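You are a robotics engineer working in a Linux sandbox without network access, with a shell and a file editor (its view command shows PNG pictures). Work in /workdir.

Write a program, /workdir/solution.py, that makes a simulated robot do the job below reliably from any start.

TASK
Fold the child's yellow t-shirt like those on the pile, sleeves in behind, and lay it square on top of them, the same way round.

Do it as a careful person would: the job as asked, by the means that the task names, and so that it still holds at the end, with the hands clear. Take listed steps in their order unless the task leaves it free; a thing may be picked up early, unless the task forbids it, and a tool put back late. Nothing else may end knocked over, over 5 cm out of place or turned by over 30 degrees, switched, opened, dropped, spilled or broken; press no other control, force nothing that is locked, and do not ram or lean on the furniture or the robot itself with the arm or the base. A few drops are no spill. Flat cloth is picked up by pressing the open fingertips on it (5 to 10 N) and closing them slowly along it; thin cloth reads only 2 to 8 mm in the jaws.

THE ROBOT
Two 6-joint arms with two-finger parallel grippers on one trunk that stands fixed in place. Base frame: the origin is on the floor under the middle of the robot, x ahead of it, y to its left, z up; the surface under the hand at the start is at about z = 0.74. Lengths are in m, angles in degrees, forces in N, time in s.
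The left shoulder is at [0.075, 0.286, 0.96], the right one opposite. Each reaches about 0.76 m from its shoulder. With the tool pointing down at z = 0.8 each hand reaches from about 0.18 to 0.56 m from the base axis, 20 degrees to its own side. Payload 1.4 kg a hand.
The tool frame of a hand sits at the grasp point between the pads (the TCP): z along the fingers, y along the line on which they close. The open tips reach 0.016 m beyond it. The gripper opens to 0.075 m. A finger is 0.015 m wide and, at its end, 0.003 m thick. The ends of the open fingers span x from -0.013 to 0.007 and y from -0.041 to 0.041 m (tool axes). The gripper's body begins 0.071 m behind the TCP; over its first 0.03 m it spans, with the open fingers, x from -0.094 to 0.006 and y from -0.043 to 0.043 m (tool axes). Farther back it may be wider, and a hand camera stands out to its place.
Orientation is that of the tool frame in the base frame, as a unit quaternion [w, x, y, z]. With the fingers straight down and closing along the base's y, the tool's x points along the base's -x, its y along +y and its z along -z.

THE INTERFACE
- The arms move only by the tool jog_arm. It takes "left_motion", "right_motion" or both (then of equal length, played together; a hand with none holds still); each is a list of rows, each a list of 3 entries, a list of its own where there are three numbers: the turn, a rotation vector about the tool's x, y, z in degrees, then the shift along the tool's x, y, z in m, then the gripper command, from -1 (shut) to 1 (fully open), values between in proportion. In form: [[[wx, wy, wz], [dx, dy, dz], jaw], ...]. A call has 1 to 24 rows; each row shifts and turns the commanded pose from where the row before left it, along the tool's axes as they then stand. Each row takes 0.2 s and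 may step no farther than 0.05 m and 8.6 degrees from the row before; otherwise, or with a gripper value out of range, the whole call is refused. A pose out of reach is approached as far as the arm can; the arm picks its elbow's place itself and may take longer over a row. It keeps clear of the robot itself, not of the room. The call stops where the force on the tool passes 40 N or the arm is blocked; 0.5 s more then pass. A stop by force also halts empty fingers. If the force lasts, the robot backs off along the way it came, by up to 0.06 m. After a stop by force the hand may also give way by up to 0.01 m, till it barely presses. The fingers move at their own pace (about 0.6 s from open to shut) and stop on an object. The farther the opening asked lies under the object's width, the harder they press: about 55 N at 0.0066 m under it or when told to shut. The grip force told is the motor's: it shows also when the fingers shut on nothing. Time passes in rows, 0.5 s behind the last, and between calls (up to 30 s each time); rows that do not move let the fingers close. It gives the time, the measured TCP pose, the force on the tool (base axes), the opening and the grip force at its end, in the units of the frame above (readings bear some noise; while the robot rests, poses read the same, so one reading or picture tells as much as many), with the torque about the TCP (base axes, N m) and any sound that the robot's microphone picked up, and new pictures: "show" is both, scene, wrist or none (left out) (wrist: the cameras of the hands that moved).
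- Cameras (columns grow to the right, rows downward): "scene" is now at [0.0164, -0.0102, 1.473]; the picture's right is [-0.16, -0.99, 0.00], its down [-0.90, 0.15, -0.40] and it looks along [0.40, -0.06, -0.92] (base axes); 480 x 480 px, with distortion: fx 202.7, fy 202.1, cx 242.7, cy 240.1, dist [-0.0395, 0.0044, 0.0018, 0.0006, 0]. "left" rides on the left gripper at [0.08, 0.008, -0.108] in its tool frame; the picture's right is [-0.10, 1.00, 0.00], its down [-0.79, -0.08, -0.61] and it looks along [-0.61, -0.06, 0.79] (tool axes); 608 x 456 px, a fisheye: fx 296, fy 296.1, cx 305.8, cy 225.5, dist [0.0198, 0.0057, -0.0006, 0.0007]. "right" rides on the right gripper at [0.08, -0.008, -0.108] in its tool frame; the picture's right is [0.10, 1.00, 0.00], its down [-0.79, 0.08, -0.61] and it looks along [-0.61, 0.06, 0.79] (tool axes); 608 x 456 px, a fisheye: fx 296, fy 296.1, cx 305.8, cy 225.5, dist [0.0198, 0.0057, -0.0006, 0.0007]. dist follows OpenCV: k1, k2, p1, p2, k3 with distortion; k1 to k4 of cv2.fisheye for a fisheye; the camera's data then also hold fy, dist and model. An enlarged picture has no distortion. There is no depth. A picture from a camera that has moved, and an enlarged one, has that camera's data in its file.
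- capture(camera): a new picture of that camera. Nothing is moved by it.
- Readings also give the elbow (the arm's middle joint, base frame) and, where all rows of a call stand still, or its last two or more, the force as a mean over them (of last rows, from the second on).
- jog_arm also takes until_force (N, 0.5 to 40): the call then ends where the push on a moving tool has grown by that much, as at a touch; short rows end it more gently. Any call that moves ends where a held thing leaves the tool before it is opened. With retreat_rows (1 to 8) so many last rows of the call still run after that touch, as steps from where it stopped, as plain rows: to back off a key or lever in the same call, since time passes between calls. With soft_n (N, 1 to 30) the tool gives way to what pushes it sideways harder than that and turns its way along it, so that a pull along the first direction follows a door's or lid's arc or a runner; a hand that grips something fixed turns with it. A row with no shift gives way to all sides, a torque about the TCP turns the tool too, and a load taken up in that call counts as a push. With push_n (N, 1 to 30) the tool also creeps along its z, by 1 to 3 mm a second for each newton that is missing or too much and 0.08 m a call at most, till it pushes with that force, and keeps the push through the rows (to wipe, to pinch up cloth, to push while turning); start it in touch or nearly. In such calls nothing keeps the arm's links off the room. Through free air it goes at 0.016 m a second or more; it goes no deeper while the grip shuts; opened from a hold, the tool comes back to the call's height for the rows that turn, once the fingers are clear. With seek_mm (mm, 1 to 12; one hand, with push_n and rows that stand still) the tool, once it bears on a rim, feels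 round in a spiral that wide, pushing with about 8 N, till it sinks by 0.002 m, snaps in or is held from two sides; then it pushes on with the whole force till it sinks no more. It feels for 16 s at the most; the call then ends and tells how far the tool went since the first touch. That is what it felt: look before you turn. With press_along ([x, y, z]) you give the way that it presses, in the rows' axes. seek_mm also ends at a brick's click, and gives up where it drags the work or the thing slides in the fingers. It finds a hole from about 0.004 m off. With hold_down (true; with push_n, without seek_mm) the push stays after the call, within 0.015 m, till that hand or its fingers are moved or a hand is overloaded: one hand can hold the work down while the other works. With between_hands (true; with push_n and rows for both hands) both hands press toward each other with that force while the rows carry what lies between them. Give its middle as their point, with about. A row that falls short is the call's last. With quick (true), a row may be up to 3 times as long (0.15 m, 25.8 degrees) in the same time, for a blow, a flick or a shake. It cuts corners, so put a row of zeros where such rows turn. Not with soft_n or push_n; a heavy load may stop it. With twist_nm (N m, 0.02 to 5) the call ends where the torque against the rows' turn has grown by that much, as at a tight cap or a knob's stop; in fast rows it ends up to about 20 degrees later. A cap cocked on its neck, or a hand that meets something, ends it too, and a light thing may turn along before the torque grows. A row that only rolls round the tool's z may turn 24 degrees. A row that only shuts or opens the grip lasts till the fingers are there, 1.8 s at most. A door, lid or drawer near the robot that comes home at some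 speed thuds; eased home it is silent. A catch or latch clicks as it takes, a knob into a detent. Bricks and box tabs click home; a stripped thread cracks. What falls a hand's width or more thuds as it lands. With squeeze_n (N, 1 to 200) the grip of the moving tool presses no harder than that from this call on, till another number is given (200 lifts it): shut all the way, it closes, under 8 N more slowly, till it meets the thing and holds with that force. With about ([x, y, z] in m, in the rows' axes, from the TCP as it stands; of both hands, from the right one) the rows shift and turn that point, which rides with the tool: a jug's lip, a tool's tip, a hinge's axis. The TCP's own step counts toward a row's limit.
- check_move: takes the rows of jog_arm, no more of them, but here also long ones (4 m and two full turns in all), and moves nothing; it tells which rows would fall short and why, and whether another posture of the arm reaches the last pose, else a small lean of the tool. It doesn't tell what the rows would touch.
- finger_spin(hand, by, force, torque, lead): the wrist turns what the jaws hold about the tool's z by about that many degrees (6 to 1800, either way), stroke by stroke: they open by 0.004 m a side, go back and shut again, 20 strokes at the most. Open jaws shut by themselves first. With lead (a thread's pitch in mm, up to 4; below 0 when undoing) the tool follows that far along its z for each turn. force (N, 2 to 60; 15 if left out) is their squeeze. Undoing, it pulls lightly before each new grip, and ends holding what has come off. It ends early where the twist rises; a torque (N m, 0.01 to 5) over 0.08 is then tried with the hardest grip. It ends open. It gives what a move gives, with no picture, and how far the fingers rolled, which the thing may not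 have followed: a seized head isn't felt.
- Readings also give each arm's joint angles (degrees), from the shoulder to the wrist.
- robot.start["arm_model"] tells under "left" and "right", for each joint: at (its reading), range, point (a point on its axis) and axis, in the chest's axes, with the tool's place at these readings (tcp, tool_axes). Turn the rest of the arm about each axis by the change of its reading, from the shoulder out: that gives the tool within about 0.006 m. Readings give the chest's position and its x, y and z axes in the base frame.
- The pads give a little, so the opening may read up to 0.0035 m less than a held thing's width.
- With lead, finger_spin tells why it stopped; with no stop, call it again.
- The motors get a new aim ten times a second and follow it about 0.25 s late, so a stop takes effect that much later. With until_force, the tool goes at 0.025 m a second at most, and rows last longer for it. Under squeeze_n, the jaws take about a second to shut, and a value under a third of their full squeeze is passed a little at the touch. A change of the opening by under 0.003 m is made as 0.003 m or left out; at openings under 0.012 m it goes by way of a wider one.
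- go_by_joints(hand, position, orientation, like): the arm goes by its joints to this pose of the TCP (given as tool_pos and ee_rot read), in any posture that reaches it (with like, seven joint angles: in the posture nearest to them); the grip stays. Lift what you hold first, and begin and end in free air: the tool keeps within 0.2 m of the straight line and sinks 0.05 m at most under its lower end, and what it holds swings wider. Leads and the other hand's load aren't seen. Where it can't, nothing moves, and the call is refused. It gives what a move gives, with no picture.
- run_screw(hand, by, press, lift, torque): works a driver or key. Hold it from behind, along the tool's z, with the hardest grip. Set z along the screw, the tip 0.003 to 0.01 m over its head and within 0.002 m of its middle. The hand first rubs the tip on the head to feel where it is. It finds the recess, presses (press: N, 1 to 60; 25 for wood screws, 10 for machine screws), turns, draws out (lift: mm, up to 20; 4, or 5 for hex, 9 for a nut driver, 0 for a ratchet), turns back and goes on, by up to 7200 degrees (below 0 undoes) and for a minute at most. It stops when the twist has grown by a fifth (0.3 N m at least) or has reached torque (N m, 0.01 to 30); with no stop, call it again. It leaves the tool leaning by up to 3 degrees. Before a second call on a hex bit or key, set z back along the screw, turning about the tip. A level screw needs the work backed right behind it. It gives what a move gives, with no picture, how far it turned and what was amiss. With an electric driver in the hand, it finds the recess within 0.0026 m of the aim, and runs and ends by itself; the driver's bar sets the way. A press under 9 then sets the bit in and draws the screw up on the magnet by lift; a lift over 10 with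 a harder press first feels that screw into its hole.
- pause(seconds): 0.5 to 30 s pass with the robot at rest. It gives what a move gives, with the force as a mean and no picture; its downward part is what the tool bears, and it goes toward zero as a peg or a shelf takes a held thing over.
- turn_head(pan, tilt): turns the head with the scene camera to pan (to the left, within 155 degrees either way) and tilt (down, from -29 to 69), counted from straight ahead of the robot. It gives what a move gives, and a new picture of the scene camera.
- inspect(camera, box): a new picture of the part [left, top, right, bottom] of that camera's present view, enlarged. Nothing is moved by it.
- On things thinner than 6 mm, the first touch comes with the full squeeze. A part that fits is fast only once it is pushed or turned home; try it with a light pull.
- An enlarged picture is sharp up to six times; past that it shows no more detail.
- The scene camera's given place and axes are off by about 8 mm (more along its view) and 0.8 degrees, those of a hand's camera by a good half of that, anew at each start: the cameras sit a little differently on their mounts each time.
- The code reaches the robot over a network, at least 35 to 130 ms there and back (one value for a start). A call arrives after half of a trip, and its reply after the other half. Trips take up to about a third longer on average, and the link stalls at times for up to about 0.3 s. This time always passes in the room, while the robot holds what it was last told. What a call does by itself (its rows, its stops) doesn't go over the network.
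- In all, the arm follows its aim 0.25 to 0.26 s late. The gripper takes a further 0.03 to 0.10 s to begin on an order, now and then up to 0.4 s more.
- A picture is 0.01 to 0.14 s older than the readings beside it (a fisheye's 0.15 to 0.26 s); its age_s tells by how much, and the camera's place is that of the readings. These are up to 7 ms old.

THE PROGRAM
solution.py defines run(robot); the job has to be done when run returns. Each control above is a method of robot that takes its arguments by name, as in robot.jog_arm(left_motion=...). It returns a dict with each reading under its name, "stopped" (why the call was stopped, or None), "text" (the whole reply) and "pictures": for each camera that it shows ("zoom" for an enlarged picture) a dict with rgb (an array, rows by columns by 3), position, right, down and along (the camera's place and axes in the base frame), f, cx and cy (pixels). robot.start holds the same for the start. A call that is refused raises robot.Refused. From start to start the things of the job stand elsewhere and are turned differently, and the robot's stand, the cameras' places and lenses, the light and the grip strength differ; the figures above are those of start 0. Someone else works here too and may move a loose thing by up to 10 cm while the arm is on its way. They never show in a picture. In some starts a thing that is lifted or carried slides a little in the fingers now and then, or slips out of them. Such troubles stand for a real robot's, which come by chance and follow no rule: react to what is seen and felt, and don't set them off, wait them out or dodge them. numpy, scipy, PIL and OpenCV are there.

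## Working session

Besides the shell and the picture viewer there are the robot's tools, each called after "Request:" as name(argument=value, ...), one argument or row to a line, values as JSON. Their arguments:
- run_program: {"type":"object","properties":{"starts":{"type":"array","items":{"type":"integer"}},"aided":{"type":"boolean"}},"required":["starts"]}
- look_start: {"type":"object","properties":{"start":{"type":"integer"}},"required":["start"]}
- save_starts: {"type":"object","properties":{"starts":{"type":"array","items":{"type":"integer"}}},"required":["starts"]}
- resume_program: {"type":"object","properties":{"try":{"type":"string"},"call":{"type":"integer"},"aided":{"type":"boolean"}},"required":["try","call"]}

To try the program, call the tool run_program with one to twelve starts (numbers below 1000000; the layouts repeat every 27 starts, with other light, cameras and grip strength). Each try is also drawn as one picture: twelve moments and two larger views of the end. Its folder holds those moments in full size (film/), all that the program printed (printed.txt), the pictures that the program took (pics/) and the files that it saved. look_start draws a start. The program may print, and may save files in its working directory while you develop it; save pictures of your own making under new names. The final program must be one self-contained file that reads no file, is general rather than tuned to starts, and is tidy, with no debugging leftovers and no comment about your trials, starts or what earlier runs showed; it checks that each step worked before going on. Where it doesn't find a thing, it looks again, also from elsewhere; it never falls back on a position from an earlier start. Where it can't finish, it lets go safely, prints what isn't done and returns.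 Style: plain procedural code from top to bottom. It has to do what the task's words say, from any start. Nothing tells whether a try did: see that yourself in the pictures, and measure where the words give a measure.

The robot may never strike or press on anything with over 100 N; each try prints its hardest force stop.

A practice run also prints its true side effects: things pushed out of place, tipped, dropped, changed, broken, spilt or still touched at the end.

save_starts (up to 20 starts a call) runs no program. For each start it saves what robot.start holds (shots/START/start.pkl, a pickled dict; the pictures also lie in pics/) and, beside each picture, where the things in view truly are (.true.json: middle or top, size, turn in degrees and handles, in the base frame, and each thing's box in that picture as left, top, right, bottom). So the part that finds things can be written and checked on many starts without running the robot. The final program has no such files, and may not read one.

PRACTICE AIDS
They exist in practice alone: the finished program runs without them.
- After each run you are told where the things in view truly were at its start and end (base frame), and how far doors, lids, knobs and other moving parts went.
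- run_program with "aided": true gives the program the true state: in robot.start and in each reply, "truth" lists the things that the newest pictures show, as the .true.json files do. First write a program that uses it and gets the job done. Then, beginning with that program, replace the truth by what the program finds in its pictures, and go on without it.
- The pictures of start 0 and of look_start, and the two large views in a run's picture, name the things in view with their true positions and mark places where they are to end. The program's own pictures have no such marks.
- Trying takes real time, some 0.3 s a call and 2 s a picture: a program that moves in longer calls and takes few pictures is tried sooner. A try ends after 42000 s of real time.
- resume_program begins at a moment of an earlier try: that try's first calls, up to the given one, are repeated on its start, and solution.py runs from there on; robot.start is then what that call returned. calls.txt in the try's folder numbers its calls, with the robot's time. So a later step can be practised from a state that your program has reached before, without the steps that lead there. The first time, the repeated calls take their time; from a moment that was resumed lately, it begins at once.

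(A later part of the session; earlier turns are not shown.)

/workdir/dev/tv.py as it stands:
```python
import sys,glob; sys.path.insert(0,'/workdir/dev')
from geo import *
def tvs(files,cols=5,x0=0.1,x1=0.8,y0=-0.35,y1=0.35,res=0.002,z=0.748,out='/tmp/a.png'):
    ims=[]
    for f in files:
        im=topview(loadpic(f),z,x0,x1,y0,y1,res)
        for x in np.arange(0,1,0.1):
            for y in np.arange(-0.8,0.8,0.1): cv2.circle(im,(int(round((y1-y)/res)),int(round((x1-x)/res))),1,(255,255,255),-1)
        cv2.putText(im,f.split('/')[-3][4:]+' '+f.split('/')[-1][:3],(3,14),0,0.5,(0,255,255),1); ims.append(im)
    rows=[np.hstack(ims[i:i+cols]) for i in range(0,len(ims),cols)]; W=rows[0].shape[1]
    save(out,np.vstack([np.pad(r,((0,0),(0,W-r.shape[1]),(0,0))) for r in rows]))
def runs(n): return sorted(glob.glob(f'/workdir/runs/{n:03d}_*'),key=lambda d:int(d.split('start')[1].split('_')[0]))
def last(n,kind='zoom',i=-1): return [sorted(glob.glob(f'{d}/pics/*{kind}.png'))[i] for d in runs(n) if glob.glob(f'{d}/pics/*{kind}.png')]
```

```bash
cd /workdir; sed -n 640,944p dev/main.py; cat dev/wrap.py; cat dev/h.py; ls; ls tries | tail -30
```

```text
            return strip, held
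        likely = np.zeros(2)
        stand_aside(robot)
    raise Unfinished("the strip isn't where it was seen")


def fold_onto_pile(robot, pile):
    """Draw the strip's middle over its hem onto the pile, low enough for the side folds to stay shut."""
    end_shift = shifts_over_pile(robot, pile)
    strip, held = take_middle(robot)
    tips = {hand: fingertips(hand)[:2] + held[hand][2] for hand in HANDS}
    half = abs((tips["right"] - tips["left"]) @ axes(strip["heading"])[1]) / 2 + T['half']
    lean = np.clip(700 * (0.08 - half), 8, 20)  # of the right hand, which keeps the wrists apart
    start = (held["left"][0] + held["right"][0]) / 2
    end = pile["place"][:2] - (pile["length"] / 2 - T['short']) * axes(pile["place"][2])[0]
    way = np.linalg.norm(end - start)

    def hold(gone, height, apart=0.0, opening=0.0):
        def blend(first, last):
            return first + (last - first) * gone / way

        key, heading = {}, blend(strip["heading"], pile["place"][2])
        for hand in HANDS:
            aside = [blend(0, -0.003), half + apart] @ np.array(axes(heading))
            xy = blend(start, end) - SIDE[hand] * aside - blend(held[hand][2], end_shift[hand])
            droop = 0.09 * max(np.linalg.norm(xy - shoulder(hand)[:2]) - 0.39, 0)
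            yaw = held[hand][1] + heading - strip["heading"]
            turn = tipped(lean * (hand == "right"), heading - 90) @ aim(yaw, T['tilt'])
            position, turn, _ = tips_at(hand, at(xy, TABLE + height + droop), turn, opening, toward=yaw)
            position[2] = max(position[2], PILE_TOP + 0.07 - (turn @ EYE)[2])  # the camera clears the pile
            key[hand] = position, turn, opening
        return key

    high, low = T['h'], PILE_TOP - TABLE + T['hend']
    for stage in ([(0.05, 0.055), (0.09, 0.07), (0.17, T['h1']), (0.25, high)],
                  [(way - 0.17, high), (way - 0.10, high), (way - 0.035, (high + low) / 2)], [(way, low)]):
        try:
            half -= carry_cloth(robot, *[hold(*point) for point in stage], step=0.025, show="wrist") / 2
        except Unfinished:  # the wrists may have met: lean farther and go on
            lean += 10
            position, turn = pose("right")
            move(robot, {"right": (position, tipped(10, LANE - 90) @ turn, 0)})
            carry_cloth(robot, hold(*stage[-1]), step=0.025)
    set_jaws(robot, HANDS, T['rel'])
    move(robot, hold(way, low + 0.012, T['apart'], T['rel']), hold(way, low + 0.08, T['apart'] + 0.01, T['rel']))
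    stand_aside(robot)


def packet_offset(robot, pile):
    """How far the worst edge of the folded shirt lies from that of the pile under it."""
    packet = search(robot, find_packet, "folded shirt", pile["place"][:2], 0.3)
    points = (packet["points"] - pile["place"][:2]) @ np.array(axes(pile["place"][2])).T
    edges = np.percentile(points, [0.2, 99.8], axis=0)
    return np.abs(edges - np.outer([-0.5, 0.5], [pile["length"], pile["width"]])).max()


# ---------------------------------------------------------------- the pile

def slid(place, face, offset, length):
    """Where a push leaves the pile. It slides square to the face pushed (given as the push's
    heading from the pile's own) and turns with the push's offset to the left of its middle."""
    x, y, heading = place
    turn = np.degrees(-offset * length / GYRATION**2)
    dx, dy = length * np.sinc(turn / 360) * axes(heading + face + turn / 2)[0]
    return x + dx, y + dy, heading + turn


def contact(size, place, face, offset):
    """The point on the pile's face at which it is pushed."""
    along, across = axes(place[2] + face)
    dx, dy = offset * across - np.where(face % 180, size["width"], size["length"]) / 2 * along
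    return place[0] + dx, place[1] + dy


def pushers(undercuts):
    """Ways of holding a hand to push along the base's x, as (cost, hand, turn, opening), best first.
    With an undercut only the tips touch the pile, at its lowest shirt. Spread fingers keep its heading."""
    ways = []
    for hand in HANDS:
        for upright, leaned, extra in undercuts:
            ways.append((1 + extra, hand, aim(180, -upright), FULL))
            ways += [(1 + extra + abs(lean) / 150, hand, tipped(lean, 90) @ aim(180, -leaned), 0) for lean in (20, -20, 38, -38)]
    return sorted(ways, key=lambda way: way[0] - 3 * way[3])


def chart_pushers(ways, free):
    """For each of SPOTS and each heading in steps of 10 degrees, a bit for each way
    of holding a hand that can push from there."""
    chart = np.zeros((*SPOTS.shape[:2], 36), np.int64)
    for i in range(36):
        along = axes(10 * i)[0]
        room = free(SPOTS - 0.04 * along, 0.015, 0.015)
        tips = np.c_[SPOTS[room] - 0.015 * along, np.full(room.sum(), TABLE + 0.006)]
        for bit, (_, hand, turn, _) in enumerate(ways):
            turn = swung(10 * i) @ turn
            position = tips - turn @ TIP
            clear = position[:, 0] + (BODY @ turn[0]).min() - 0.025 * max(along[0], 0) > STAND
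            chart[room, i] |= (clear & in_reach(hand, position, turn, 104)).astype(np.int64) << bit
    return chart


def pushes_from(place, size, ways, chart, count):
    """A range of pushes from a place, or from arrays of places. Gives the pushes (way, face, offset,
    length), their costs, and their outcomes (how sure, and the cell of PLACES where they end)."""
    face, share, length = np.meshgrid([0, 90, 180, 270], np.linspace(-1, 1, count),
                                      np.r_[0, np.linspace(0.11, 0.46, 2 * count)**2], indexing="ij")
    offset = share * (np.where(face % 180, size["length"], size["width"]) / 2 - 0.042)
    after = slid(place, face, offset, length)
    i, j = (np.clip(np.round((a - low) / (5 * CELL)).astype(int), 0, most - 1)
            for a, low, most in zip(contact(size, after, face, offset * 0.85), CORNER, chart.shape))
    bits = np.bitwise_and.accumulate(chart[i, j, np.round((after[2] + face) / 10).astype(int) % 36], -1)
    way = np.frexp(bits & -bits * (length > 0))[1] - 1  # the best of those that serve all along the push; -1 for none
    cost, spread = np.array([(way[0], way[3]) for way in ways] + [(HOPELESS, 0)], np.float32).T
    doubt = length / np.where(spread[way] > 0, np.where(face % 180, 0.14, 0.08), 0.045)
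    cells = [np.clip((a - low) / step, 0, most - 1)
             for a, low, step, most in zip(after, PLACES[0, 0, 0], PLACE_STEP, PLACES.shape)]
    return (way, face, offset, length), cost[way] + 2 * length + doubt**2 / 6, [np.minimum(doubt, 2), *cells]


def plan_pushes(size, ways, chart, room, misfit, noise):
    """The cost still to be expected after a push aimed at each of PLACES, for three grades of doubt."""
    moves = []
    for x, y, heading in np.moveaxis(PLACES, (2, 3), (0, 1)):
        _, cost, cells = pushes_from((x[:, :1, None, None, None], y[:1, :, None, None, None], heading[0, 0]), size, ways, chart, 7)
        index = np.ravel_multi_index([np.round(c).astype(int) for c in cells], (3, *room.shape))
        moves.append((cost.astype(np.float16), index.astype(np.int32)))
    value = np.minimum(misfit(PLACES), HOPELESS)
    for sweep in range(11):
        value = np.where(room, value, HOPELESS).astype(np.float32)
        expected = np.array([gaussian_filter(value, [0.004, 0.004, 2.3] / PLACE_STEP * scatter * noise, mode="constant", cval=HOPELESS)
                             for scatter in (1, 1.5, 2.8)])
        value = np.minimum(value, np.dstack([(cost + expected.take(index)).min((2, 3, 4)) for cost, index in moves]))
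    return expected


def push_pile(robot, size, pile, way, face, offset, length, error):
    """Make one push, given the hand's error or None to have it measured. Tells whether the push was
    "made" or "hindered", or that the pile stayed "unseen": it isn't where the scene camera saw it."""
    hand, turn, opening = way
    shift, skew = error or (np.zeros(2), np.eye(3))
    aside, bulge = offset * (0.75 if opening else 1), {0: 4, 180: 7}.get(face, 1)  # the faces curve, the ends most

    def key(gone, height, ahead=0.0):
        place = slid(pile["place"], face, offset, max(gone, 0))
        ahead += min(gone, 0) - (0.009 if opening else 0.003) + bulge * aside**2 / 2 + 0.005 * (face == 180)
        xy = np.array(contact(size, place, face, aside)) + ahead * axes(place[2] + face)[0] - shift
        facing = skew.T @ swung(place[2] + face - np.degrees(bulge * aside)) @ turn
        return {hand: tips_at(hand, at(xy, height), facing, opening, most=20)}

    try:
        reach_over(robot, key(-0.04, TABLE + 0.11) if error else key(0, TABLE + 0.125, 0.03))
    except Unfinished:
        return "hindered"
    error = error or error_over_pile(robot, hand, pile)
    if not error:
        return "unseen"
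    shift, skew = error
    for behind in (0.04, 0.065):
        # The tips feel for the table. If they land on the pile, they try farther back.
        made = try_move(robot, key(-behind, TABLE + 0.09), key(-behind, TABLE + 0.02), step=0.03)
        if made:
            jog(robot, rows_through([key(-behind, TABLE - 0.003)], 0.004), until_force=T['touch'])
            made = fingertips(hand)[2] < TABLE + 0.022
        if made or not try_move(robot, key(-behind, TABLE + 0.09)):
            break
    # They ride just above it, below the second shirt, and higher if they drag. Each stage
    # starts from the measured pose, which takes up the arm's lag.
    height = min(fingertips(hand)[2], TABLE + 0.009) + T['hover']
    stops = [-behind, *np.linspace(-0.015, length - 0.008, 2 + int(length / 0.06)), length]
    for begin, end in zip(stops, stops[1:]):
        keys = [key(gone, height) for gone in np.linspace(begin, end, 3 + int((end - begin) / 0.018))[1:]]
        made = made and (jog(robot, rows_through(keys, 0.03), until_force=T['guard']) or bool(now["stopped"]))
        if now["stopped"] or now[hand + "_force"][2] > 4:
            height = min(height + 0.003, TABLE + 0.022)
    position, turn = pose(hand)
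    back = -0.025 * axes(slid(pile["place"], face, offset, length)[2] + face)[0]
    back[0] = max(back[0], 0.29 - position[0])
    try_move(robot, *[{hand: reaching(hand, position + at(back, up), turn, opening, most=20)} for up in (0.012, 0.11)])
    return "made" if made else "hindered"


def look_at_pile(robot, expected):
    """Where the pile lies, allowing for how askew the yellow shirt lies on it."""
    pile = search(robot, find_loaded_pile if now["loaded"] else find_pile, "pile", expected[:2], 0.3)
    pile["place"][2] -= now["askew"]
    return pile


def slide_pile(robot, home, pile, misfit, strip=None):
    """Push the pile, looking after each push, till another isn't worth its cost. Gives where it then lies."""
    table = find_table(look(robot))

    def free(xy, from_edge, from_strip):
        return (distance_at(table, xy) < -from_edge) & (not strip or distance_at(strip["edges"], xy) > from_strip)

    ways, noise = (pushers(T['ul']), 1.6) if now["loaded"] else (pushers(T['uu']), 1)
    chart = chart_pushers(ways, free)
    room = np.dstack([free(PLACES[:, :, 0, :2], 0.05, 0.15)] * PLACES.shape[2])
    expected = plan_pushes(home, ways, chart, room, misfit, noise)
    result, slack, twists = None, 0.0, {}  # what pushes lack in length and overdo in turn is learnt as they go
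    for _ in range(20):
        pushes, cost, outcomes = pushes_from(pile["place"], home, ways, chart, 15)
        cost = cost + map_coordinates(expected, outcomes, order=1)
        if misfit(pile["place"]) < min(cost.min(), 8) or cost.min() >= HOPELESS:
            break
        way, face, offset, length = (a.flat[cost.argmin()] for a in pushes)
        _, hand, turn, opening = ways[way]
        kind = face, offset > 0, opening
        # The yellow shirt's soft outline is no gauge for the hand's error.
        error = usual_error(hand) if now["loaded"] or result == "unseen" else None
        now['slack'], now['twist'] = slack, twists.get(kind, 0)
        result = push_pile(robot, home, pile, (hand, swung(-twists.get(kind, 0)) @ turn, opening), face, offset, length + slack, error)
        stand_aside(robot)
        aimed = np.array(slid(pile["place"], face, offset, length * (result != "unseen")))
        pile = look_at_pile(robot, aimed)
        lacking = (aimed - pile["place"])[:2] @ axes(aimed[2] + face)[0]
        home["touched"] = home["touched"] or result != "unseen"
        if not home["touched"]:  # where someone else has put it is where it belongs
            home.update(pile)
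        elif result == "made" and abs(lacking) < 0.025:
            slack = np.clip(slack + 0.4 * lacking, -0.008, 0.015)
            if opening:
                twists[kind] = np.clip(twists.get(kind, 0) + 0.6 * (pile["place"][2] - aimed[2]), -12, 12)
        elif result != "unseen" and lacking > length / 2:
            # That hand can't push from here: plan anew without it.
            near = np.linalg.norm(SPOTS - contact(home, pile["place"], face, offset), axis=-1) < 0.04
            alike = np.abs(wrap(10 * np.arange(36) - pile["place"][2] - face)) < 25
            chart[near[..., None] & alike] &= sum(1 << bit for bit, other in enumerate(ways) if other[1] != hand)
            expected = plan_pushes(home, ways, chart, room, misfit, noise)
    if misfit(pile["place"]) > 20:
        raise Unfinished("the pile doesn't come to its place")
    return pile


def bring_pile(robot, home, strip):
    """Bring the pile into the strip's line, its collar end a little below the hem."""
    along, across = axes(strip["heading"])
    goal = np.r_[strip["hem"] - (T['gap'] + home["length"] / 2) * along, strip["heading"]]

    def misfit(places):
        off = places - goal
        aside = off[..., :2] @ across + np.radians(off[..., 2]) * home["length"] / 2
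        return 2 * np.linalg.norm([off[..., :2] @ along / 0.025, aside / 0.011, off[..., 2] / 8], axis=0)**4

    return slide_pile(robot, home, home, misfit, strip)


def return_pile(robot, home, pile):
    """Slide the pile, the yellow shirt on it, back to where it stood, the same way round.
    Gives by how much its outline has grown on the way."""
    def misfit(places):
        return 2 * np.linalg.norm((places - home["place"]) / [0.03, 0.03, 20], axis=-1)**4

    now["loaded"] = True
    before = look_at_pile(robot, pile["place"])
    now["askew"] = np.clip(before["place"][2] - pile["place"][2], -12, 12)
    before["place"][2] -= now["askew"]
    after = slide_pile(robot, home, before, misfit)
    return max(after["length"] - before["length"], after["width"] - before["width"])


# ---------------------------------------------------------------- the job

def let_go(robot):
    """Lower whatever the hands hold, open them and take them away."""
    holding = [hand for hand in HANDS if now[hand + "_asked"] == 0 and now[hand + "_grip_width"] > EMPTY]
    if holding:
        drop = max(min(fingertips(hand)[2] for hand in holding) - PILE_TOP - 0.03, 0)
        try_move(robot, {hand: (pose(hand)[0] - drop * UP, pose(hand)[1], 0) for hand in holding}, until_force=12)
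        set_jaws(robot, holding, 0.03)
    try_move(robot, {hand: (pose(hand)[0] + 0.06 * UP, pose(hand)[1], now[hand + "_asked"]) for hand in HANDS})
    stand_aside(robot)


def run(robot):
    now.update(robot.start, left_asked=FULL, right_asked=FULL, left_errors=[], right_errors=[], loaded=False, askew=0.0)
    left_to_do = "the shirt isn't folded and isn't on the pile"
    try:
        turn_head(robot, 0, 60)
        stand_aside(robot)
        fold_sleeves(robot)
        strip = look_at_strip(robot)
        if not (0.12 < strip["widths"].min() and strip["widths"].max() < 0.23 and 0.38 < strip["length"] < 0.48):
            raise Unfinished("the sides didn't fold in evenly")

        left_to_do = "the shirt isn't halved and on the pile, and the pile may be out of its place"
        home = search(robot, find_pile, "pile", (0.42, -0.45), 0.36) | {"touched": False}
        pile = bring_pile(robot, home, strip)
        fold_onto_pile(robot, pile)
        offset = packet_offset(robot, pile)
        if offset > 0.08:
            raise Unfinished("the shirt didn't come to lie on the pile")

        left_to_do = "the pile isn't back in its place"
        offset = max(offset, return_pile(robot, home, pile))
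        if offset > 0.025:
            print(f"Not done: the shirt is on the pile, but an edge is {100 * offset:.1f} cm off.")
        else:
            print("Done: the shirt is folded and lies square on the pile.")
    except (Unfinished, robot.Refused) as trouble:
        print(f"Not done: {left_to_do} ({trouble}).")
        try:
            let_go(robot)
        except robot.Refused as refusal:
            print(f"The hands could not be taken away ({refusal}).")


# ---- dev wrapper
import sys, time, traceback
np.set_printoptions(precision=3, suppress=True, linewidth=200)
T0 = time.time()
def note(*a):
    with open('log.txt', 'a') as f: print(*a, file=f)
class Proxy:
    def __init__(s, r): s.r = r; s.start = r.start; s.Refused = r.Refused; s.n = 0
    def __getattr__(s, name):
        def call(**k):
            f = sys._getframe(1); names = []
            while f and f.f_code.co_name != 'run': names.append(f.f_code.co_name); f = f.f_back
            names = [a for a in names if a not in ('jog', 'try_move', 'move', '<dictcomp>', 'w')]
            before = {h: pose(h) for h in HANDS}
            r = getattr(s.r, name)(**k); s.n += 1
            t = f"#{s.n} {name} {'<'.join(names[:3])} t={r.get('time_s')} real={time.time()-T0:.0f}" + (f" STOP={r['stopped']}" if r.get('stopped') else '')
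            if name == 'pause': t += ''.join(f"\n     {h[0]} p={np.array(r[h+'_tool_pos'])} F={r[h+'_force']} q={r[h+'_joint angles']} rot={r[h+'_ee_rot']}" for h in HANDS)
            if name == 'jog_arm':
                for h in HANDS:
                    if h + '_motion' not in k: continue
                    p, R = before[h]
                    for w, d, j in k[h + '_motion']: p = p + R @ d; R = R @ Rotation.from_rotvec(w, degrees=True).as_matrix()
                    q = np.array(r[h + '_tool_pos'])
                    t += f"\n     {h[0]} p={q} e={((q-p)*1000).round()} rot={np.degrees(Rotation.from_matrix(Rotation.from_quat(np.roll(r[h+'_ee_rot'],-1)).as_matrix()@R.T).as_rotvec()).round()} F={r[h+'_force']} w={r[h+'_grip_width']*1000:.1f}"
                if 'short' in r['text']: t += '\n     TEXT ' + ' | '.join(l for l in r['text'].split('\n') if 'short' in l)[:300]
            note(t); return r
        return call
def spy(name, show):
    f = globals()[name]
    def w(*a, **k):
        r = f(*a, **k); note('   >', name, show(r, a)); return r
    globals()[name] = w
brief = lambda r, a: r and {k: np.round(v, 3).tolist() for k, v in r.items() if k not in ('edges', 'points', 'levels', 'colour')}
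for _n in ('find_shirt', 'find_strip', 'find_pile', 'find_loaded_pile'): spy(_n, brief)
spy('hand_error', lambda r, a: (a[1], 'ok' if r else 'BAD', now.get('fit') and ((now['fit'][1][:3]*1000).round(), np.degrees(now['fit'][1][3:]).round(1), np.round(now['fit'][2:], 2))))
def _pp(r, a):
    size, pile, way, face, offset, length = a[1:7]; f = way[1][:, 2]
    length -= now['slack']; now['last'] = pile['place'].copy(), face, offset, length
    return r, f"{way[0][0]}{'w' if way[2] else ''}({np.degrees(np.arcsin(f[0])):.0f},{np.degrees(np.arcsin(f[1])):.0f})@{face:.0f}/{offset*100:.0f}/{length*100:.1f}{now['slack']*1000:+.0f}t{now['twist']:+.0f}"
spy('push_pile', _pp)
def _lp(r, a):
    if 'last' not in now: return r['place']
    p, face, off, L = now.pop('last'); want = slid(p, face, off, L); e = r['place'] - want
    return r['place'], 'err n,t,deg', (np.array(axes(want[2] + face)) @ e[:2] * 1000).round(), round(e[2], 1)
spy('look_at_pile', _lp)
spy('packet_offset', lambda r, a: round(r, 3))
spy('return_pile', lambda r, a: round(r, 3))
import pickle
_he = hand_error
def hand_error(robot, hand, garment):
    r = _he(robot, hand, garment)
    return r
_fp = fold_onto_pile
def above(robot, place):
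    for side in (1,):
        reach_over(robot, {'right': tips_at('right', at(place[:2] - 0.0 * axes(place[2])[0], 0.95), aim(place[2] - 45, -20), FULL)})
        robot.capture(camera='right')
    stand_aside(robot)
def fold_onto_pile(robot, pile):
    _fp(robot, pile)
job = run
def run(robot):
    n = which(robot); T.update(VAR.get(n, {})); note('variant', n, VAR.get(n))
    robot = Proxy(robot)
    try: job(robot)
    except Exception as e:
        note('FAIL', traceback.format_exc()[-900:]); print('FAIL', e)
    try: look(robot, (0.42, -0.35), 0.45)
    except Exception: pass
    note('END', now['time_s'], round(time.time() - T0))
s=open('/workdir/dev/main.py').read()
def rep(a,b,n=1):
    global s
    assert s.count(a)>=1,a
    s=s.replace(a,b) if n==0 else s.replace(a,b,n)
def between(a,b,new):
    global s
    i=s.index(a); j=s.index(b,i); s=s[:i]+new+s[j:]
def done(): open('/workdir/dev/main.py','w').write(s)
__pycache__
dev
pics
runs
shots
solution.py
start0
tools_list.pyls: cannot access 'tries': No such file or directory
```

```bash
cd /workdir; ls runs | tail -5; ls runs/039* | head -20; cat dev/ov.py | head -50; cat dev/st.py | head -40; cat dev/pl.py; cat dev/oseq.py; cat dev/ovend.py
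```

```text
039_start421
039_start423
039_start425
039_start428
039_start431
runs/039_start406:
calls.txt
film
film.png
log.txt
pics
printed.txt
solution.py

runs/039_start408:
calls.txt
film
film.png
log.txt
pics
printed.txt
solution.py

runs/039_start410:
calls.txt
import sys,re; sys.path.insert(0,'/workdir/dev')
from pk import *
import main as M
def view(c,place,z,half=(0.17,0.15),res=0.001):
    a,b=M.axes(place[2]); U,V=np.meshgrid(np.arange(half[0],-half[0],-res),np.arange(half[1],-half[1],-res),indexing='ij')
    P=np.asarray(place[:2])+U[...,None]*a+V[...,None]*b
    uv=project(c,np.dstack([P,np.full(U.shape,z)])).astype(np.float32)
    return cv2.remap(c['rgb'],uv[...,0],uv[...,1],cv2.INTER_LINEAR),U,V
def box(im,half=(0.17,0.15),res=0.001):
    for L,W,col in((0.1145,0.0945,(0,255,255)),(0.1395,0.1195,(255,255,255))):
        p=lambda u,v:(int((half[1]-v)/res),int((half[0]-u)/res))
        m=np.zeros(im.shape[:2],np.uint8); cv2.rectangle(m,p(L,W),p(-L,-W),1,1); m[::2,::2]=0; im[m>0]=col
def stats(im,U,V):
    try: return stats0(im,U,V)
    except Exception: return 'n/a'
def stats0(im,U,V):
    m=M.colours({'rgb':im}); y=M.largest(m['yellow']); u,v=U[y],V[y]
    band=lambda u0:np.percentile(v[abs(u-u0)<0.008],[99.5,0.5])*1000
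    ub=lambda v0:u[abs(v-v0)<0.008].min()*1000
    ap=M.largest(M.largest(y,hull=True)&m['red'])
    return f"u {u.min()*1000:.0f}..{u.max()*1000:.0f} v {v.max()*1000:.0f}..{v.min()*1000:.0f} L {np.ptp(u)*1000:.0f} W {np.ptp(v)*1000:.0f} fold l/r {ub(0.06):.0f} {ub(-0.06):.0f} sides@fold {band(-0.08).round()} @sh {band(0.06).round()} apple v {V[ap].mean()*1000:.0f}"
def tile(ims,cols=6):
    rows=[np.hstack(ims[i:i+cols]) for i in range(0,len(ims),cols)]; W=rows[0].shape[1]
    save('/tmp/a.png',np.vstack([np.pad(r,((0,0),(0,W-r.shape[1]),(0,0))) for r in rows]))
if __name__=='__main__':
  ims=[]
  for n in map(int,sys.argv[1:]):
    for d in runs(n):
        z=zooms(d); k=[i for i,(f,l,seen) in enumerate(z) if any('carry_cloth<fold_onto_pile' in s for s in seen)]
        if not k: continue
        k=k[0]; before=[a for a in z[:k] if 'look_at_pile' in a[1]][-1]; pile=M.find_pile(loadpic(before[0])); strip=M.find_strip(loadpic(z[k-1][0]))
        im,U,V=view(loadpic(z[k][0]),pile['place'],0.795); a,b=M.axes(pile['place'][2]); s=strip['hem']-pile['place'][:2]
        print(d[-3:],f"strip hd {strip['heading']-pile['place'][2]:+.0f} hem u {s@a*1000:.0f} v {s@b*1000:+.0f} |",stats(im,U,V))
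        box(im); cv2.putText(im,d.split('start')[1],(3,14),0,0.5,(0,255,255),1); ims.append(im)
  tile(ims)
import sys; sys.path.insert(0,'/workdir/dev')
from pk import *
import main as M
np.set_printoptions(precision=0,suppress=True)
fs=[]
for n in map(int,sys.argv[1:]):
  for d in runs(n):
    z=[a for a in zooms(d) if 'look_at_strip' in a[1]]
    if not z: continue
    f=z[0][0]; c=loadpic(f); s=M.find_strip(c)
    if s is None: print(d,'none'); continue
    fs.append(f); a,b=M.axes(s['heading']); m=M.colours(c)
    patch=M.largest(M.from_above(c,m['yellow'],0.748)); mot=M.largest(patch&M.from_above(c,m['red'],0.748))
    P=M.GRID[mot]-s['hem']; Q=s['points']-s['hem']; tip=Q[Q@a>s['length']-0.012]@b
    print(d.split('/')[-1],'hem',s['hem']*1000,'hd %.0f L %.0f'%(s['heading'],s['length']*1000),s['widths']*1000,'apple %.0f collar %.0f'%((P@b).mean()*1000,(tip.min()+tip.max())*500),open(d+'/log.txt').readline().strip()[8:])
tvs(fs,4,0.24,0.52,-0.02,0.5,0.0011,0.748)
import sys,re,glob
from tv import runs
for d in runs(int(sys.argv[1])):
    args=[a for a in sys.argv[2:] if a.isdigit()]
    if args and d.split('start')[1] not in args: continue
    fit=''; flags=''; out=[[],[]]; ph=0; home=''
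    for l in open(d+'/log.txt'):
        l=l.replace('np.float64','').replace('array','').replace("'",'').strip()
        if 'fold_onto_pile' in l: ph=1; flags=''
        if '> find_pile' in l and not home and 'place' in l: home=l.split('place:')[1].split(']')[0]
        if 'STOP' in l and 'as much as was asked' not in l: flags+=' STOP'+l.split()[0]
        if 'TEXT' in l: flags+=' short'
        if '> hand_error' in l: fit=re.sub(r'\s+',' ',re.sub(r'[(),.]( |\])',r'\1',re.sub(r'[()]','',l[14:])))
        if '> push_pile' in l: out[ph].append('  '+re.sub(r'[(,] ',' ',l[13:-1]).replace("made ","")+' '+fit.split(' ',1)[1].replace('ok ','')+flags); flags=''
        if '> look_at_pile' in l:
            t=re.sub(r'\s+',' ',re.sub(r'[(),]','',l[15:]).replace('err ntdeg','E'))
            if 'E' in t: out[ph][-1]+=' -> '+t
    print('==',d[-3:],'home',home,'pushes',len(out[0]),len(out[1]))
    for ph,k in enumerate('io'):
        if k in sys.argv[2:]: print('\n'.join(out[ph]))
import sys; sys.path.insert(0,'/workdir/dev')
from ov import *
ims=[]
for d in runs(int(sys.argv[1])):
    if d.split('start')[1] not in sys.argv[2:]: continue
    z=[a for a in zooms(d) if 'look_at_pile<' in a[1] or 'look_at_pile' in a[1]]
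    T=open(d+'/log.txt').read().replace('np.float64','').replace('array',''); T=T[T.index('fold_onto_pile'):]
    L=[l for l in T.split('\n') if '> look_at_pile' in l]; P=['']+[l.split("'")[1][0]+l.split("'")[3] for l in T.split('\n') if '> push_pile' in l]
    z=z[-len(L):]
    for (f,_,_),l,p in list(zip(z,L,P))[:12]:
        place=np.array([float(x) for x in re.findall(r'-?\d+\.?\d*',l)[:3]])
        im,U,V=view(loadpic(f),place,0.795); cv2.putText(im,d[-3:]+' '+p,(3,14),0,0.5,(0,255,255),1); ims.append(im)
tile(ims)
import sys; sys.path.insert(0,'/workdir/dev')
from ov import *
ims=[]
for n in map(int,sys.argv[1:]):
    for d in runs(n):
        z=[a for a in zooms(d) if 'return_pile' in a[1] or 'look_at_pile' in a[1]]
        if not z: continue
        c=loadpic(z[-1][0]); p=M.find_loaded_pile(c)
        if p is None: continue
        L=[l for l in open(d+'/log.txt') if '> look_at_pile' in l][-1].replace('np.float64','').replace('array','')
        place=np.array([float(x) for x in re.findall(r'-?\d+\.?\d*',L)[:3]])
        im,U,V=view(c,place,0.795); print(d[-3:],stats(im,U,V)); box(im); cv2.putText(im,d.split('start')[1],(3,14),0,0.5,(0,255,255),1); ims.append(im)
tile(ims)
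```

```bash
cd /workdir; python3 dev/ovend.py 39; cp /tmp/a.png /tmp/e39.png; python3 dev/st.py 39; cp /tmp/a.png /tmp/s39.png; cd dev; python3 pl.py 39 i o 428 410
```

```text
406 u -104..123 v 111..-91 L 227 W 202 fold l/r -102 -80 sides@fold [ 84. -87.] @sh [110. -85.] apple v -16
410 u -116..110 v 106..-105 L 226 W 211 fold l/r -114 -116 sides@fold [ 84. -75.] @sh [ 105. -104.] apple v -7
412 u -117..107 v 82..-94 L 224 W 176 fold l/r -114 -38 sides@fold [79. 34.] @sh [ 78. -93.] apple v -13
416 u -114..109 v 118..-95 L 223 W 213 fold l/r -114 -66 sides@fold [ 90. -79.] @sh [117. -93.] apple v -17
417 u -124..118 v 114..-97 L 242 W 211 fold l/r -117 -123 sides@fold [ 77. -86.] @sh [106. -93.] apple v -16
419 u -116..110 v 111..-96 L 226 W 207 fold l/r -113 -110 sides@fold [ 82. -92.] @sh [109. -95.] apple v -17
421 u -116..110 v 113..-96 L 226 W 209 fold l/r -116 -100 sides@fold [ 89. -90.] @sh [108. -91.] apple v -30
423 u -121..118 v 97..-106 L 239 W 203 fold l/r -108 -116 sides@fold [ 84. -83.] @sh [  93. -103.] apple v -8
425 u -109..120 v 97..-111 L 229 W 208 fold l/r -107 -106 sides@fold [ 94. -80.] @sh [  93. -109.] apple v -3
428 u -82..130 v 87..-110 L 212 W 197 fold l/r -70 -82 sides@fold [ 43. -85.] @sh [  84. -109.] apple v 7
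431 u -121..107 v 99..-93 L 228 W 192 fold l/r -117 -108 sides@fold [ 77. -84.] @sh [ 97. -91.] apple v -18
039_start406 hem [391. -11.] hd 89 L 430 [180. 178. 170. 162. 162. 156. 156. 148. 146.] apple -5 collar -9 406 None
039_start408 hem [385.  17.] hd 91 L 419 [164. 164. 156. 148. 148.  42. 156. 144. 132.] apple nan collar -16 408 None
039_start410 hem [394.   6.] hd 87 L 427 [154. 160. 160. 158. 154. 152. 156. 147. 142.] apple -10 collar -2 410 None
039_start412 hem [403.  14.] hd 90 L 446 [182. 176. 164. 160. 158. 154. 176. 156. 142.] apple -17 collar -8 412 None
039_start416 hem [379.   9.] hd 88 L 418 [160. 154. 154. 154. 152. 152. 162. 147. 132.] apple -14 collar -4 416 None
039_start417 hem [397.  -4.] hd 89 L 441 [168. 166. 153. 158. 158. 156. 174. 164. 144.] apple -12 collar -12 417 None
039_start419 hem [394.  10.] hd 90 L 430 [165. 162. 164. 160. 160. 158. 162. 151. 142.] apple -11 collar -7 419 None
039_start421 hem [398.  22.] hd 92 L 409 [176. 170. 154. 154. 156. 150. 154. 156. 136.] apple -12 collar -13 421 None
039_start423 hem [399.   0.] hd 89 L 421 [166. 168. 164. 162. 162. 160. 160. 164. 138.] apple -9 collar -30 423 None
039_start425 hem [415. -12.] hd 91 L 433 [162. 162. 164. 164. 162. 162. 162. 169. 161.] apple -5 collar -3 425 None
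039_start428 hem [432. -50.] hd 94 L 425 [164. 184. 175. 170. 168. 167. 166. 161. 163.] apple 13 collar 13 428 None
039_start431 hem [394.   8.] hd 89 L 433 [160. 158. 160. 158. 156. 154. 160. 154. 138.] apple -11 collar -6 431 None
== 410 home  [0.446, -0.391, 24.113 pushes 3 6
  rw(-15,0)@90/-4/13.2+0t+0 [ 7. -2. -7] [-0.7 -2 -0.3] [0.97 0 ] -> [ 0.348 -0.3 71.152] E [6. 7.] 7.8
  rw(4,-0)@0/-1/9.9-2t+0 [ 8. -1. -8] [-1.5 -0.6 -0.5] [0.97 0 ] -> [ 0.377 -0.211 78.886] E [-6. -3.] 2.4
  rw(4,-0)@0/-2/3.8-0t+1 [ 8. 1. -8] [-1.6 -1.3 -0.4] [0.96 0 ] -> [ 0.379 -0.177 85.985] E [-3. 2.] 1.0
  rw(10,-0)@180/5/7.8+0t+0 [ 13. -19. -2] [-0.6 0.8 -1.3] [0.95 0 ] -> [ 0.349 -0.258 57.057] E [ 4. -14.] 0.3
  r(16,36)@0/1/5.3-2t+0 [ 13. -19. -2] [-0.6 0.8 -1.3] [0.95 0 ] -> [ 0.373 -0.223 57.663] E [-11. -1.] 3.5
  hindered rw(10,-0)@0/1/3.3+3t+0 [ 13. -19. -2] [-0.6 0.8 -1.3] [0.95 0 ] STOP#112 short short short short -> [ 0.373 -0.223 57.421] E [-34. -0.] 1.5
  r(10,-37)@270/7/2.1+3t+0 [ 13. -19. -2] [-0.6 0.8 -1.3] [0.95 0 ] -> [ 0.387 -0.237 36.949] E [-1. -3.] -9.4
  rw(10,-0)@270/3/12.3+3t+0 [ 13. -19. -2] [-0.6 0.8 -1.3] [0.95 0 ] -> [ 0.435 -0.358 10.752] E [ 8. -1.] 1.3
  rw(10,-0)@270/-6/2.9+0t+0 [ 13. -19. -2] [-0.6 0.8 -1.3] [0.95 0 ] -> [ 0.451 -0.393 20.285] E [9. 4.] -3.4
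== 428 home  [0.382, -0.274, 10.036 pushes 2 2
  r(4,-38)@270/-6/7.1+0t+0 [ 12. -30. 8] [-1 1.4 -1.6] [0.89 0 ] short -> [ 0.421 -0.33 47.709] E [-0. 11.] 4.9
  rw(4,-0)@0/-6/9.9+0t+0 [33. -1. 8] [3.5 4.1 0.3] [0.9 0 ] -> [ 0.442 -0.246 91.405] E [-7. 16.] 4.0
  r(16,19)@180/6/10.7+0t+0 [ 19. -40. -10] [-6.2 2.4 -0.4] [0.84 0 ] -> [ 0.412 -0.339 44.256] E [-13. -32.] -4.3
  rw(10,-0)@90/7/6.5+5t+0 [ 19. -40. -10] [-6.2 2.4 -0.4] [0.84 0 ] short short -> [ 0.378 -0.284 5.466] E [-1. 5.] -4.0/workdir/dev/st.py:15: RuntimeWarning: Mean of empty slice.
  print(d.split('/')[-1],'hem',s['hem']*1000,'hd %.0f L %.0f'%(s['heading'],s['length']*1000),s['widths']*1000,'apple %.0f collar %.0f'%((P@b).mean()*1000,(tip.min()+tip.max())*500),open(d+'/log.txt').readline().strip()[8:])
numpy/_core/_methods.py:144: RuntimeWarning: invalid value encountered in scalar divide
  ret = ret.dtype.type(ret / rcount)
```

View /tmp/e39.png

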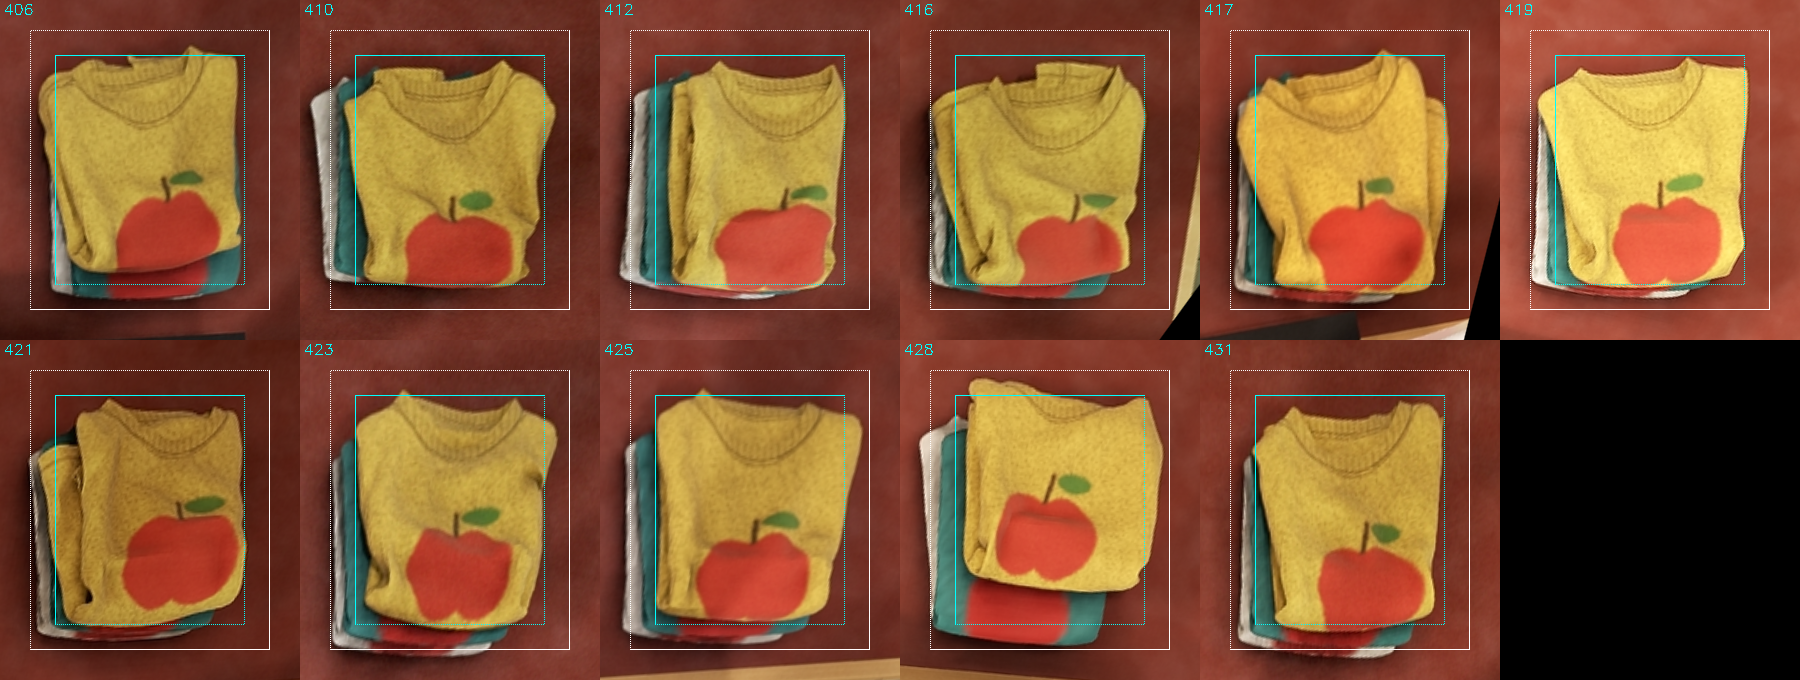

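View /tmp/s39.png

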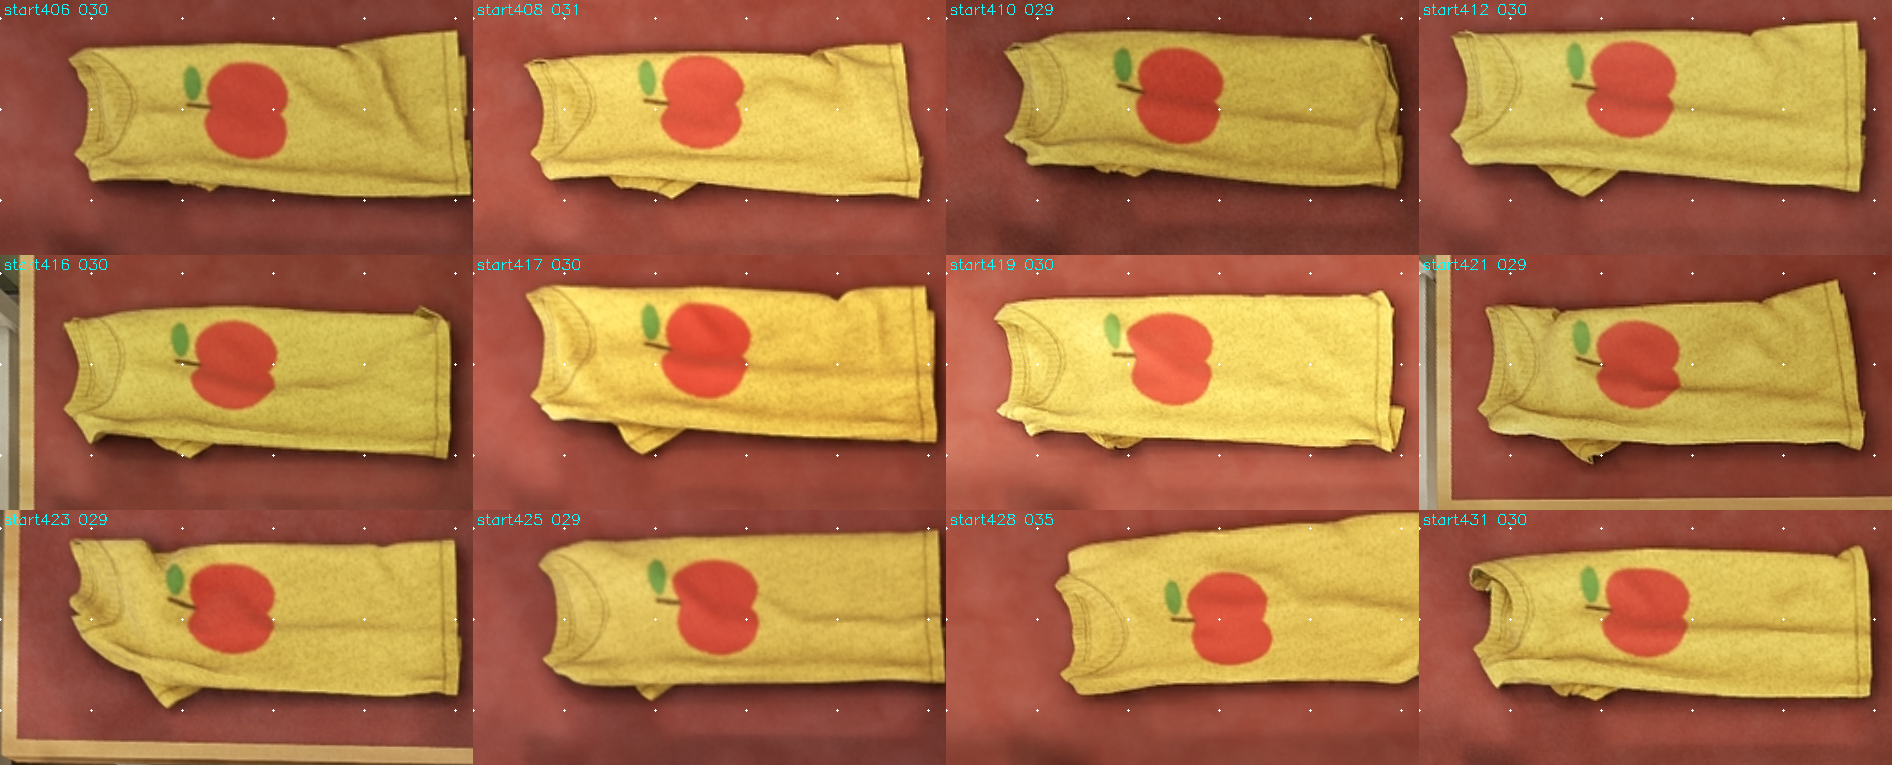

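```bash
cd /workdir; for d in runs/039_*; do echo -n "$d "; grep -m1 'look_at_strip' $d/log.txt | cut -c1-100 | awk '{print $(NF-1), $NF}' | tr '\n' ' '; tail -1 $d/log.txt; done; grep -n -A3 '^#11[0-3] ' runs/039_start410/log.txt | cut -c1-220; ls -la --time-style=full-iso runs/039_*/log.txt | awk '{print $7,$9}'
```

```text
runs/039_start406 t=None real=1160 END 392.8 3673
runs/039_start408 t=None real=1370 END 56.9 1383
runs/039_start410 t=None real=1298 END 335.3 3226
runs/039_start412 t=None real=1421 END 345.4 3785
runs/039_start416 t=None real=1247 END 383.1 4031
runs/039_start417 t=None real=1375 END 323.2 3823
runs/039_start419 t=None real=1284 END 312.6 3420
runs/039_start421 t=None real=1469 END 376.4 4072
runs/039_start423 t=None real=1284 END 327.0 3330
runs/039_start425 t=None real=1378 END 407.4 3924
runs/039_start428 t=None real=1426 END 238.0 3211
runs/039_start431 t=None real=1375 END 398.6 4251
264:#110 jog_arm reach_over<push_pile<slide_pile t=240.5 real=2568
265-     r p=[ 0.266 -0.35   0.87 ] e=[-6.  7.  2.] rot=[1. 1. 1.] F=[1.0, -0.4, -0.1] w=74.5
266:#111 pause reach_over<push_pile<slide_pile t=241.5 real=2570
267-     l p=[0.15  0.6   0.999] F=[-0.6, -0.4, 0.9] q=[-73.0, 19.2, 0.0, 77.6, 83.3, 89.7, -3.5] rot=[0.001, -0.57, 0.822, -0.003]
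268-     r p=[ 0.268 -0.351  0.87 ] F=[0.6, -0.4, 0.4] q=[-33.8, -7.2, 0.0, 139.8, 48.8, 79.8, 89.3] rot=[-0.053, 0.876, 0.474, 0.072]
269:#112 jog_arm push_pile<slide_pile<return_pile t=243.5 real=2576 STOP=stopped in row 4 (right hand): the force on the tool passed its limit at 49 N (the readings are from after the stop) (hand on the robot's body); th
270-     r p=[ 0.264 -0.352  0.817] e=[-8.  5. 39.] rot=[ 1.  3. -1.] F=[1.5, 0.2, 5.6] w=74.5
271:#113 jog_arm push_pile<slide_pile<return_pile t=244.3 real=2579
272-     r p=[ 0.275 -0.359  0.849] e=[ 3. -1.  0.] rot=[-1. -1. -0.] F=[0.2, 0.7, -0.8] w=74.5
273-#114 jog_arm push_pile<slide_pile<return_pile t=245.4 real=2582
274-     r p=[ 0.253 -0.374  0.829] e=[-6.  5. 51.] rot=[1. 1. 0.] F=[0.4, -0.2, 1.5] w=74.5
13:06:35.261382793 runs/039_start406/log.txt
12:28:15.450615278 runs/039_start408/log.txt
13:00:04.986616397 runs/039_start410/log.txt
13:09:08.080194488 runs/039_start412/log.txt
13:12:31.973139756 runs/039_start416/log.txt
13:09:04.922151120 runs/039_start417/log.txt
13:03:20.356667215 runs/039_start419/log.txt
13:14:12.126414643 runs/039_start421/log.txt
13:00:46.929269885 runs/039_start423/log.txt
13:10:45.252039534 runs/039_start425/log.txt
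12:59:33.200555322 runs/039_start428/log.txt
13:17:01.404574830 runs/039_start431/log.txt
```

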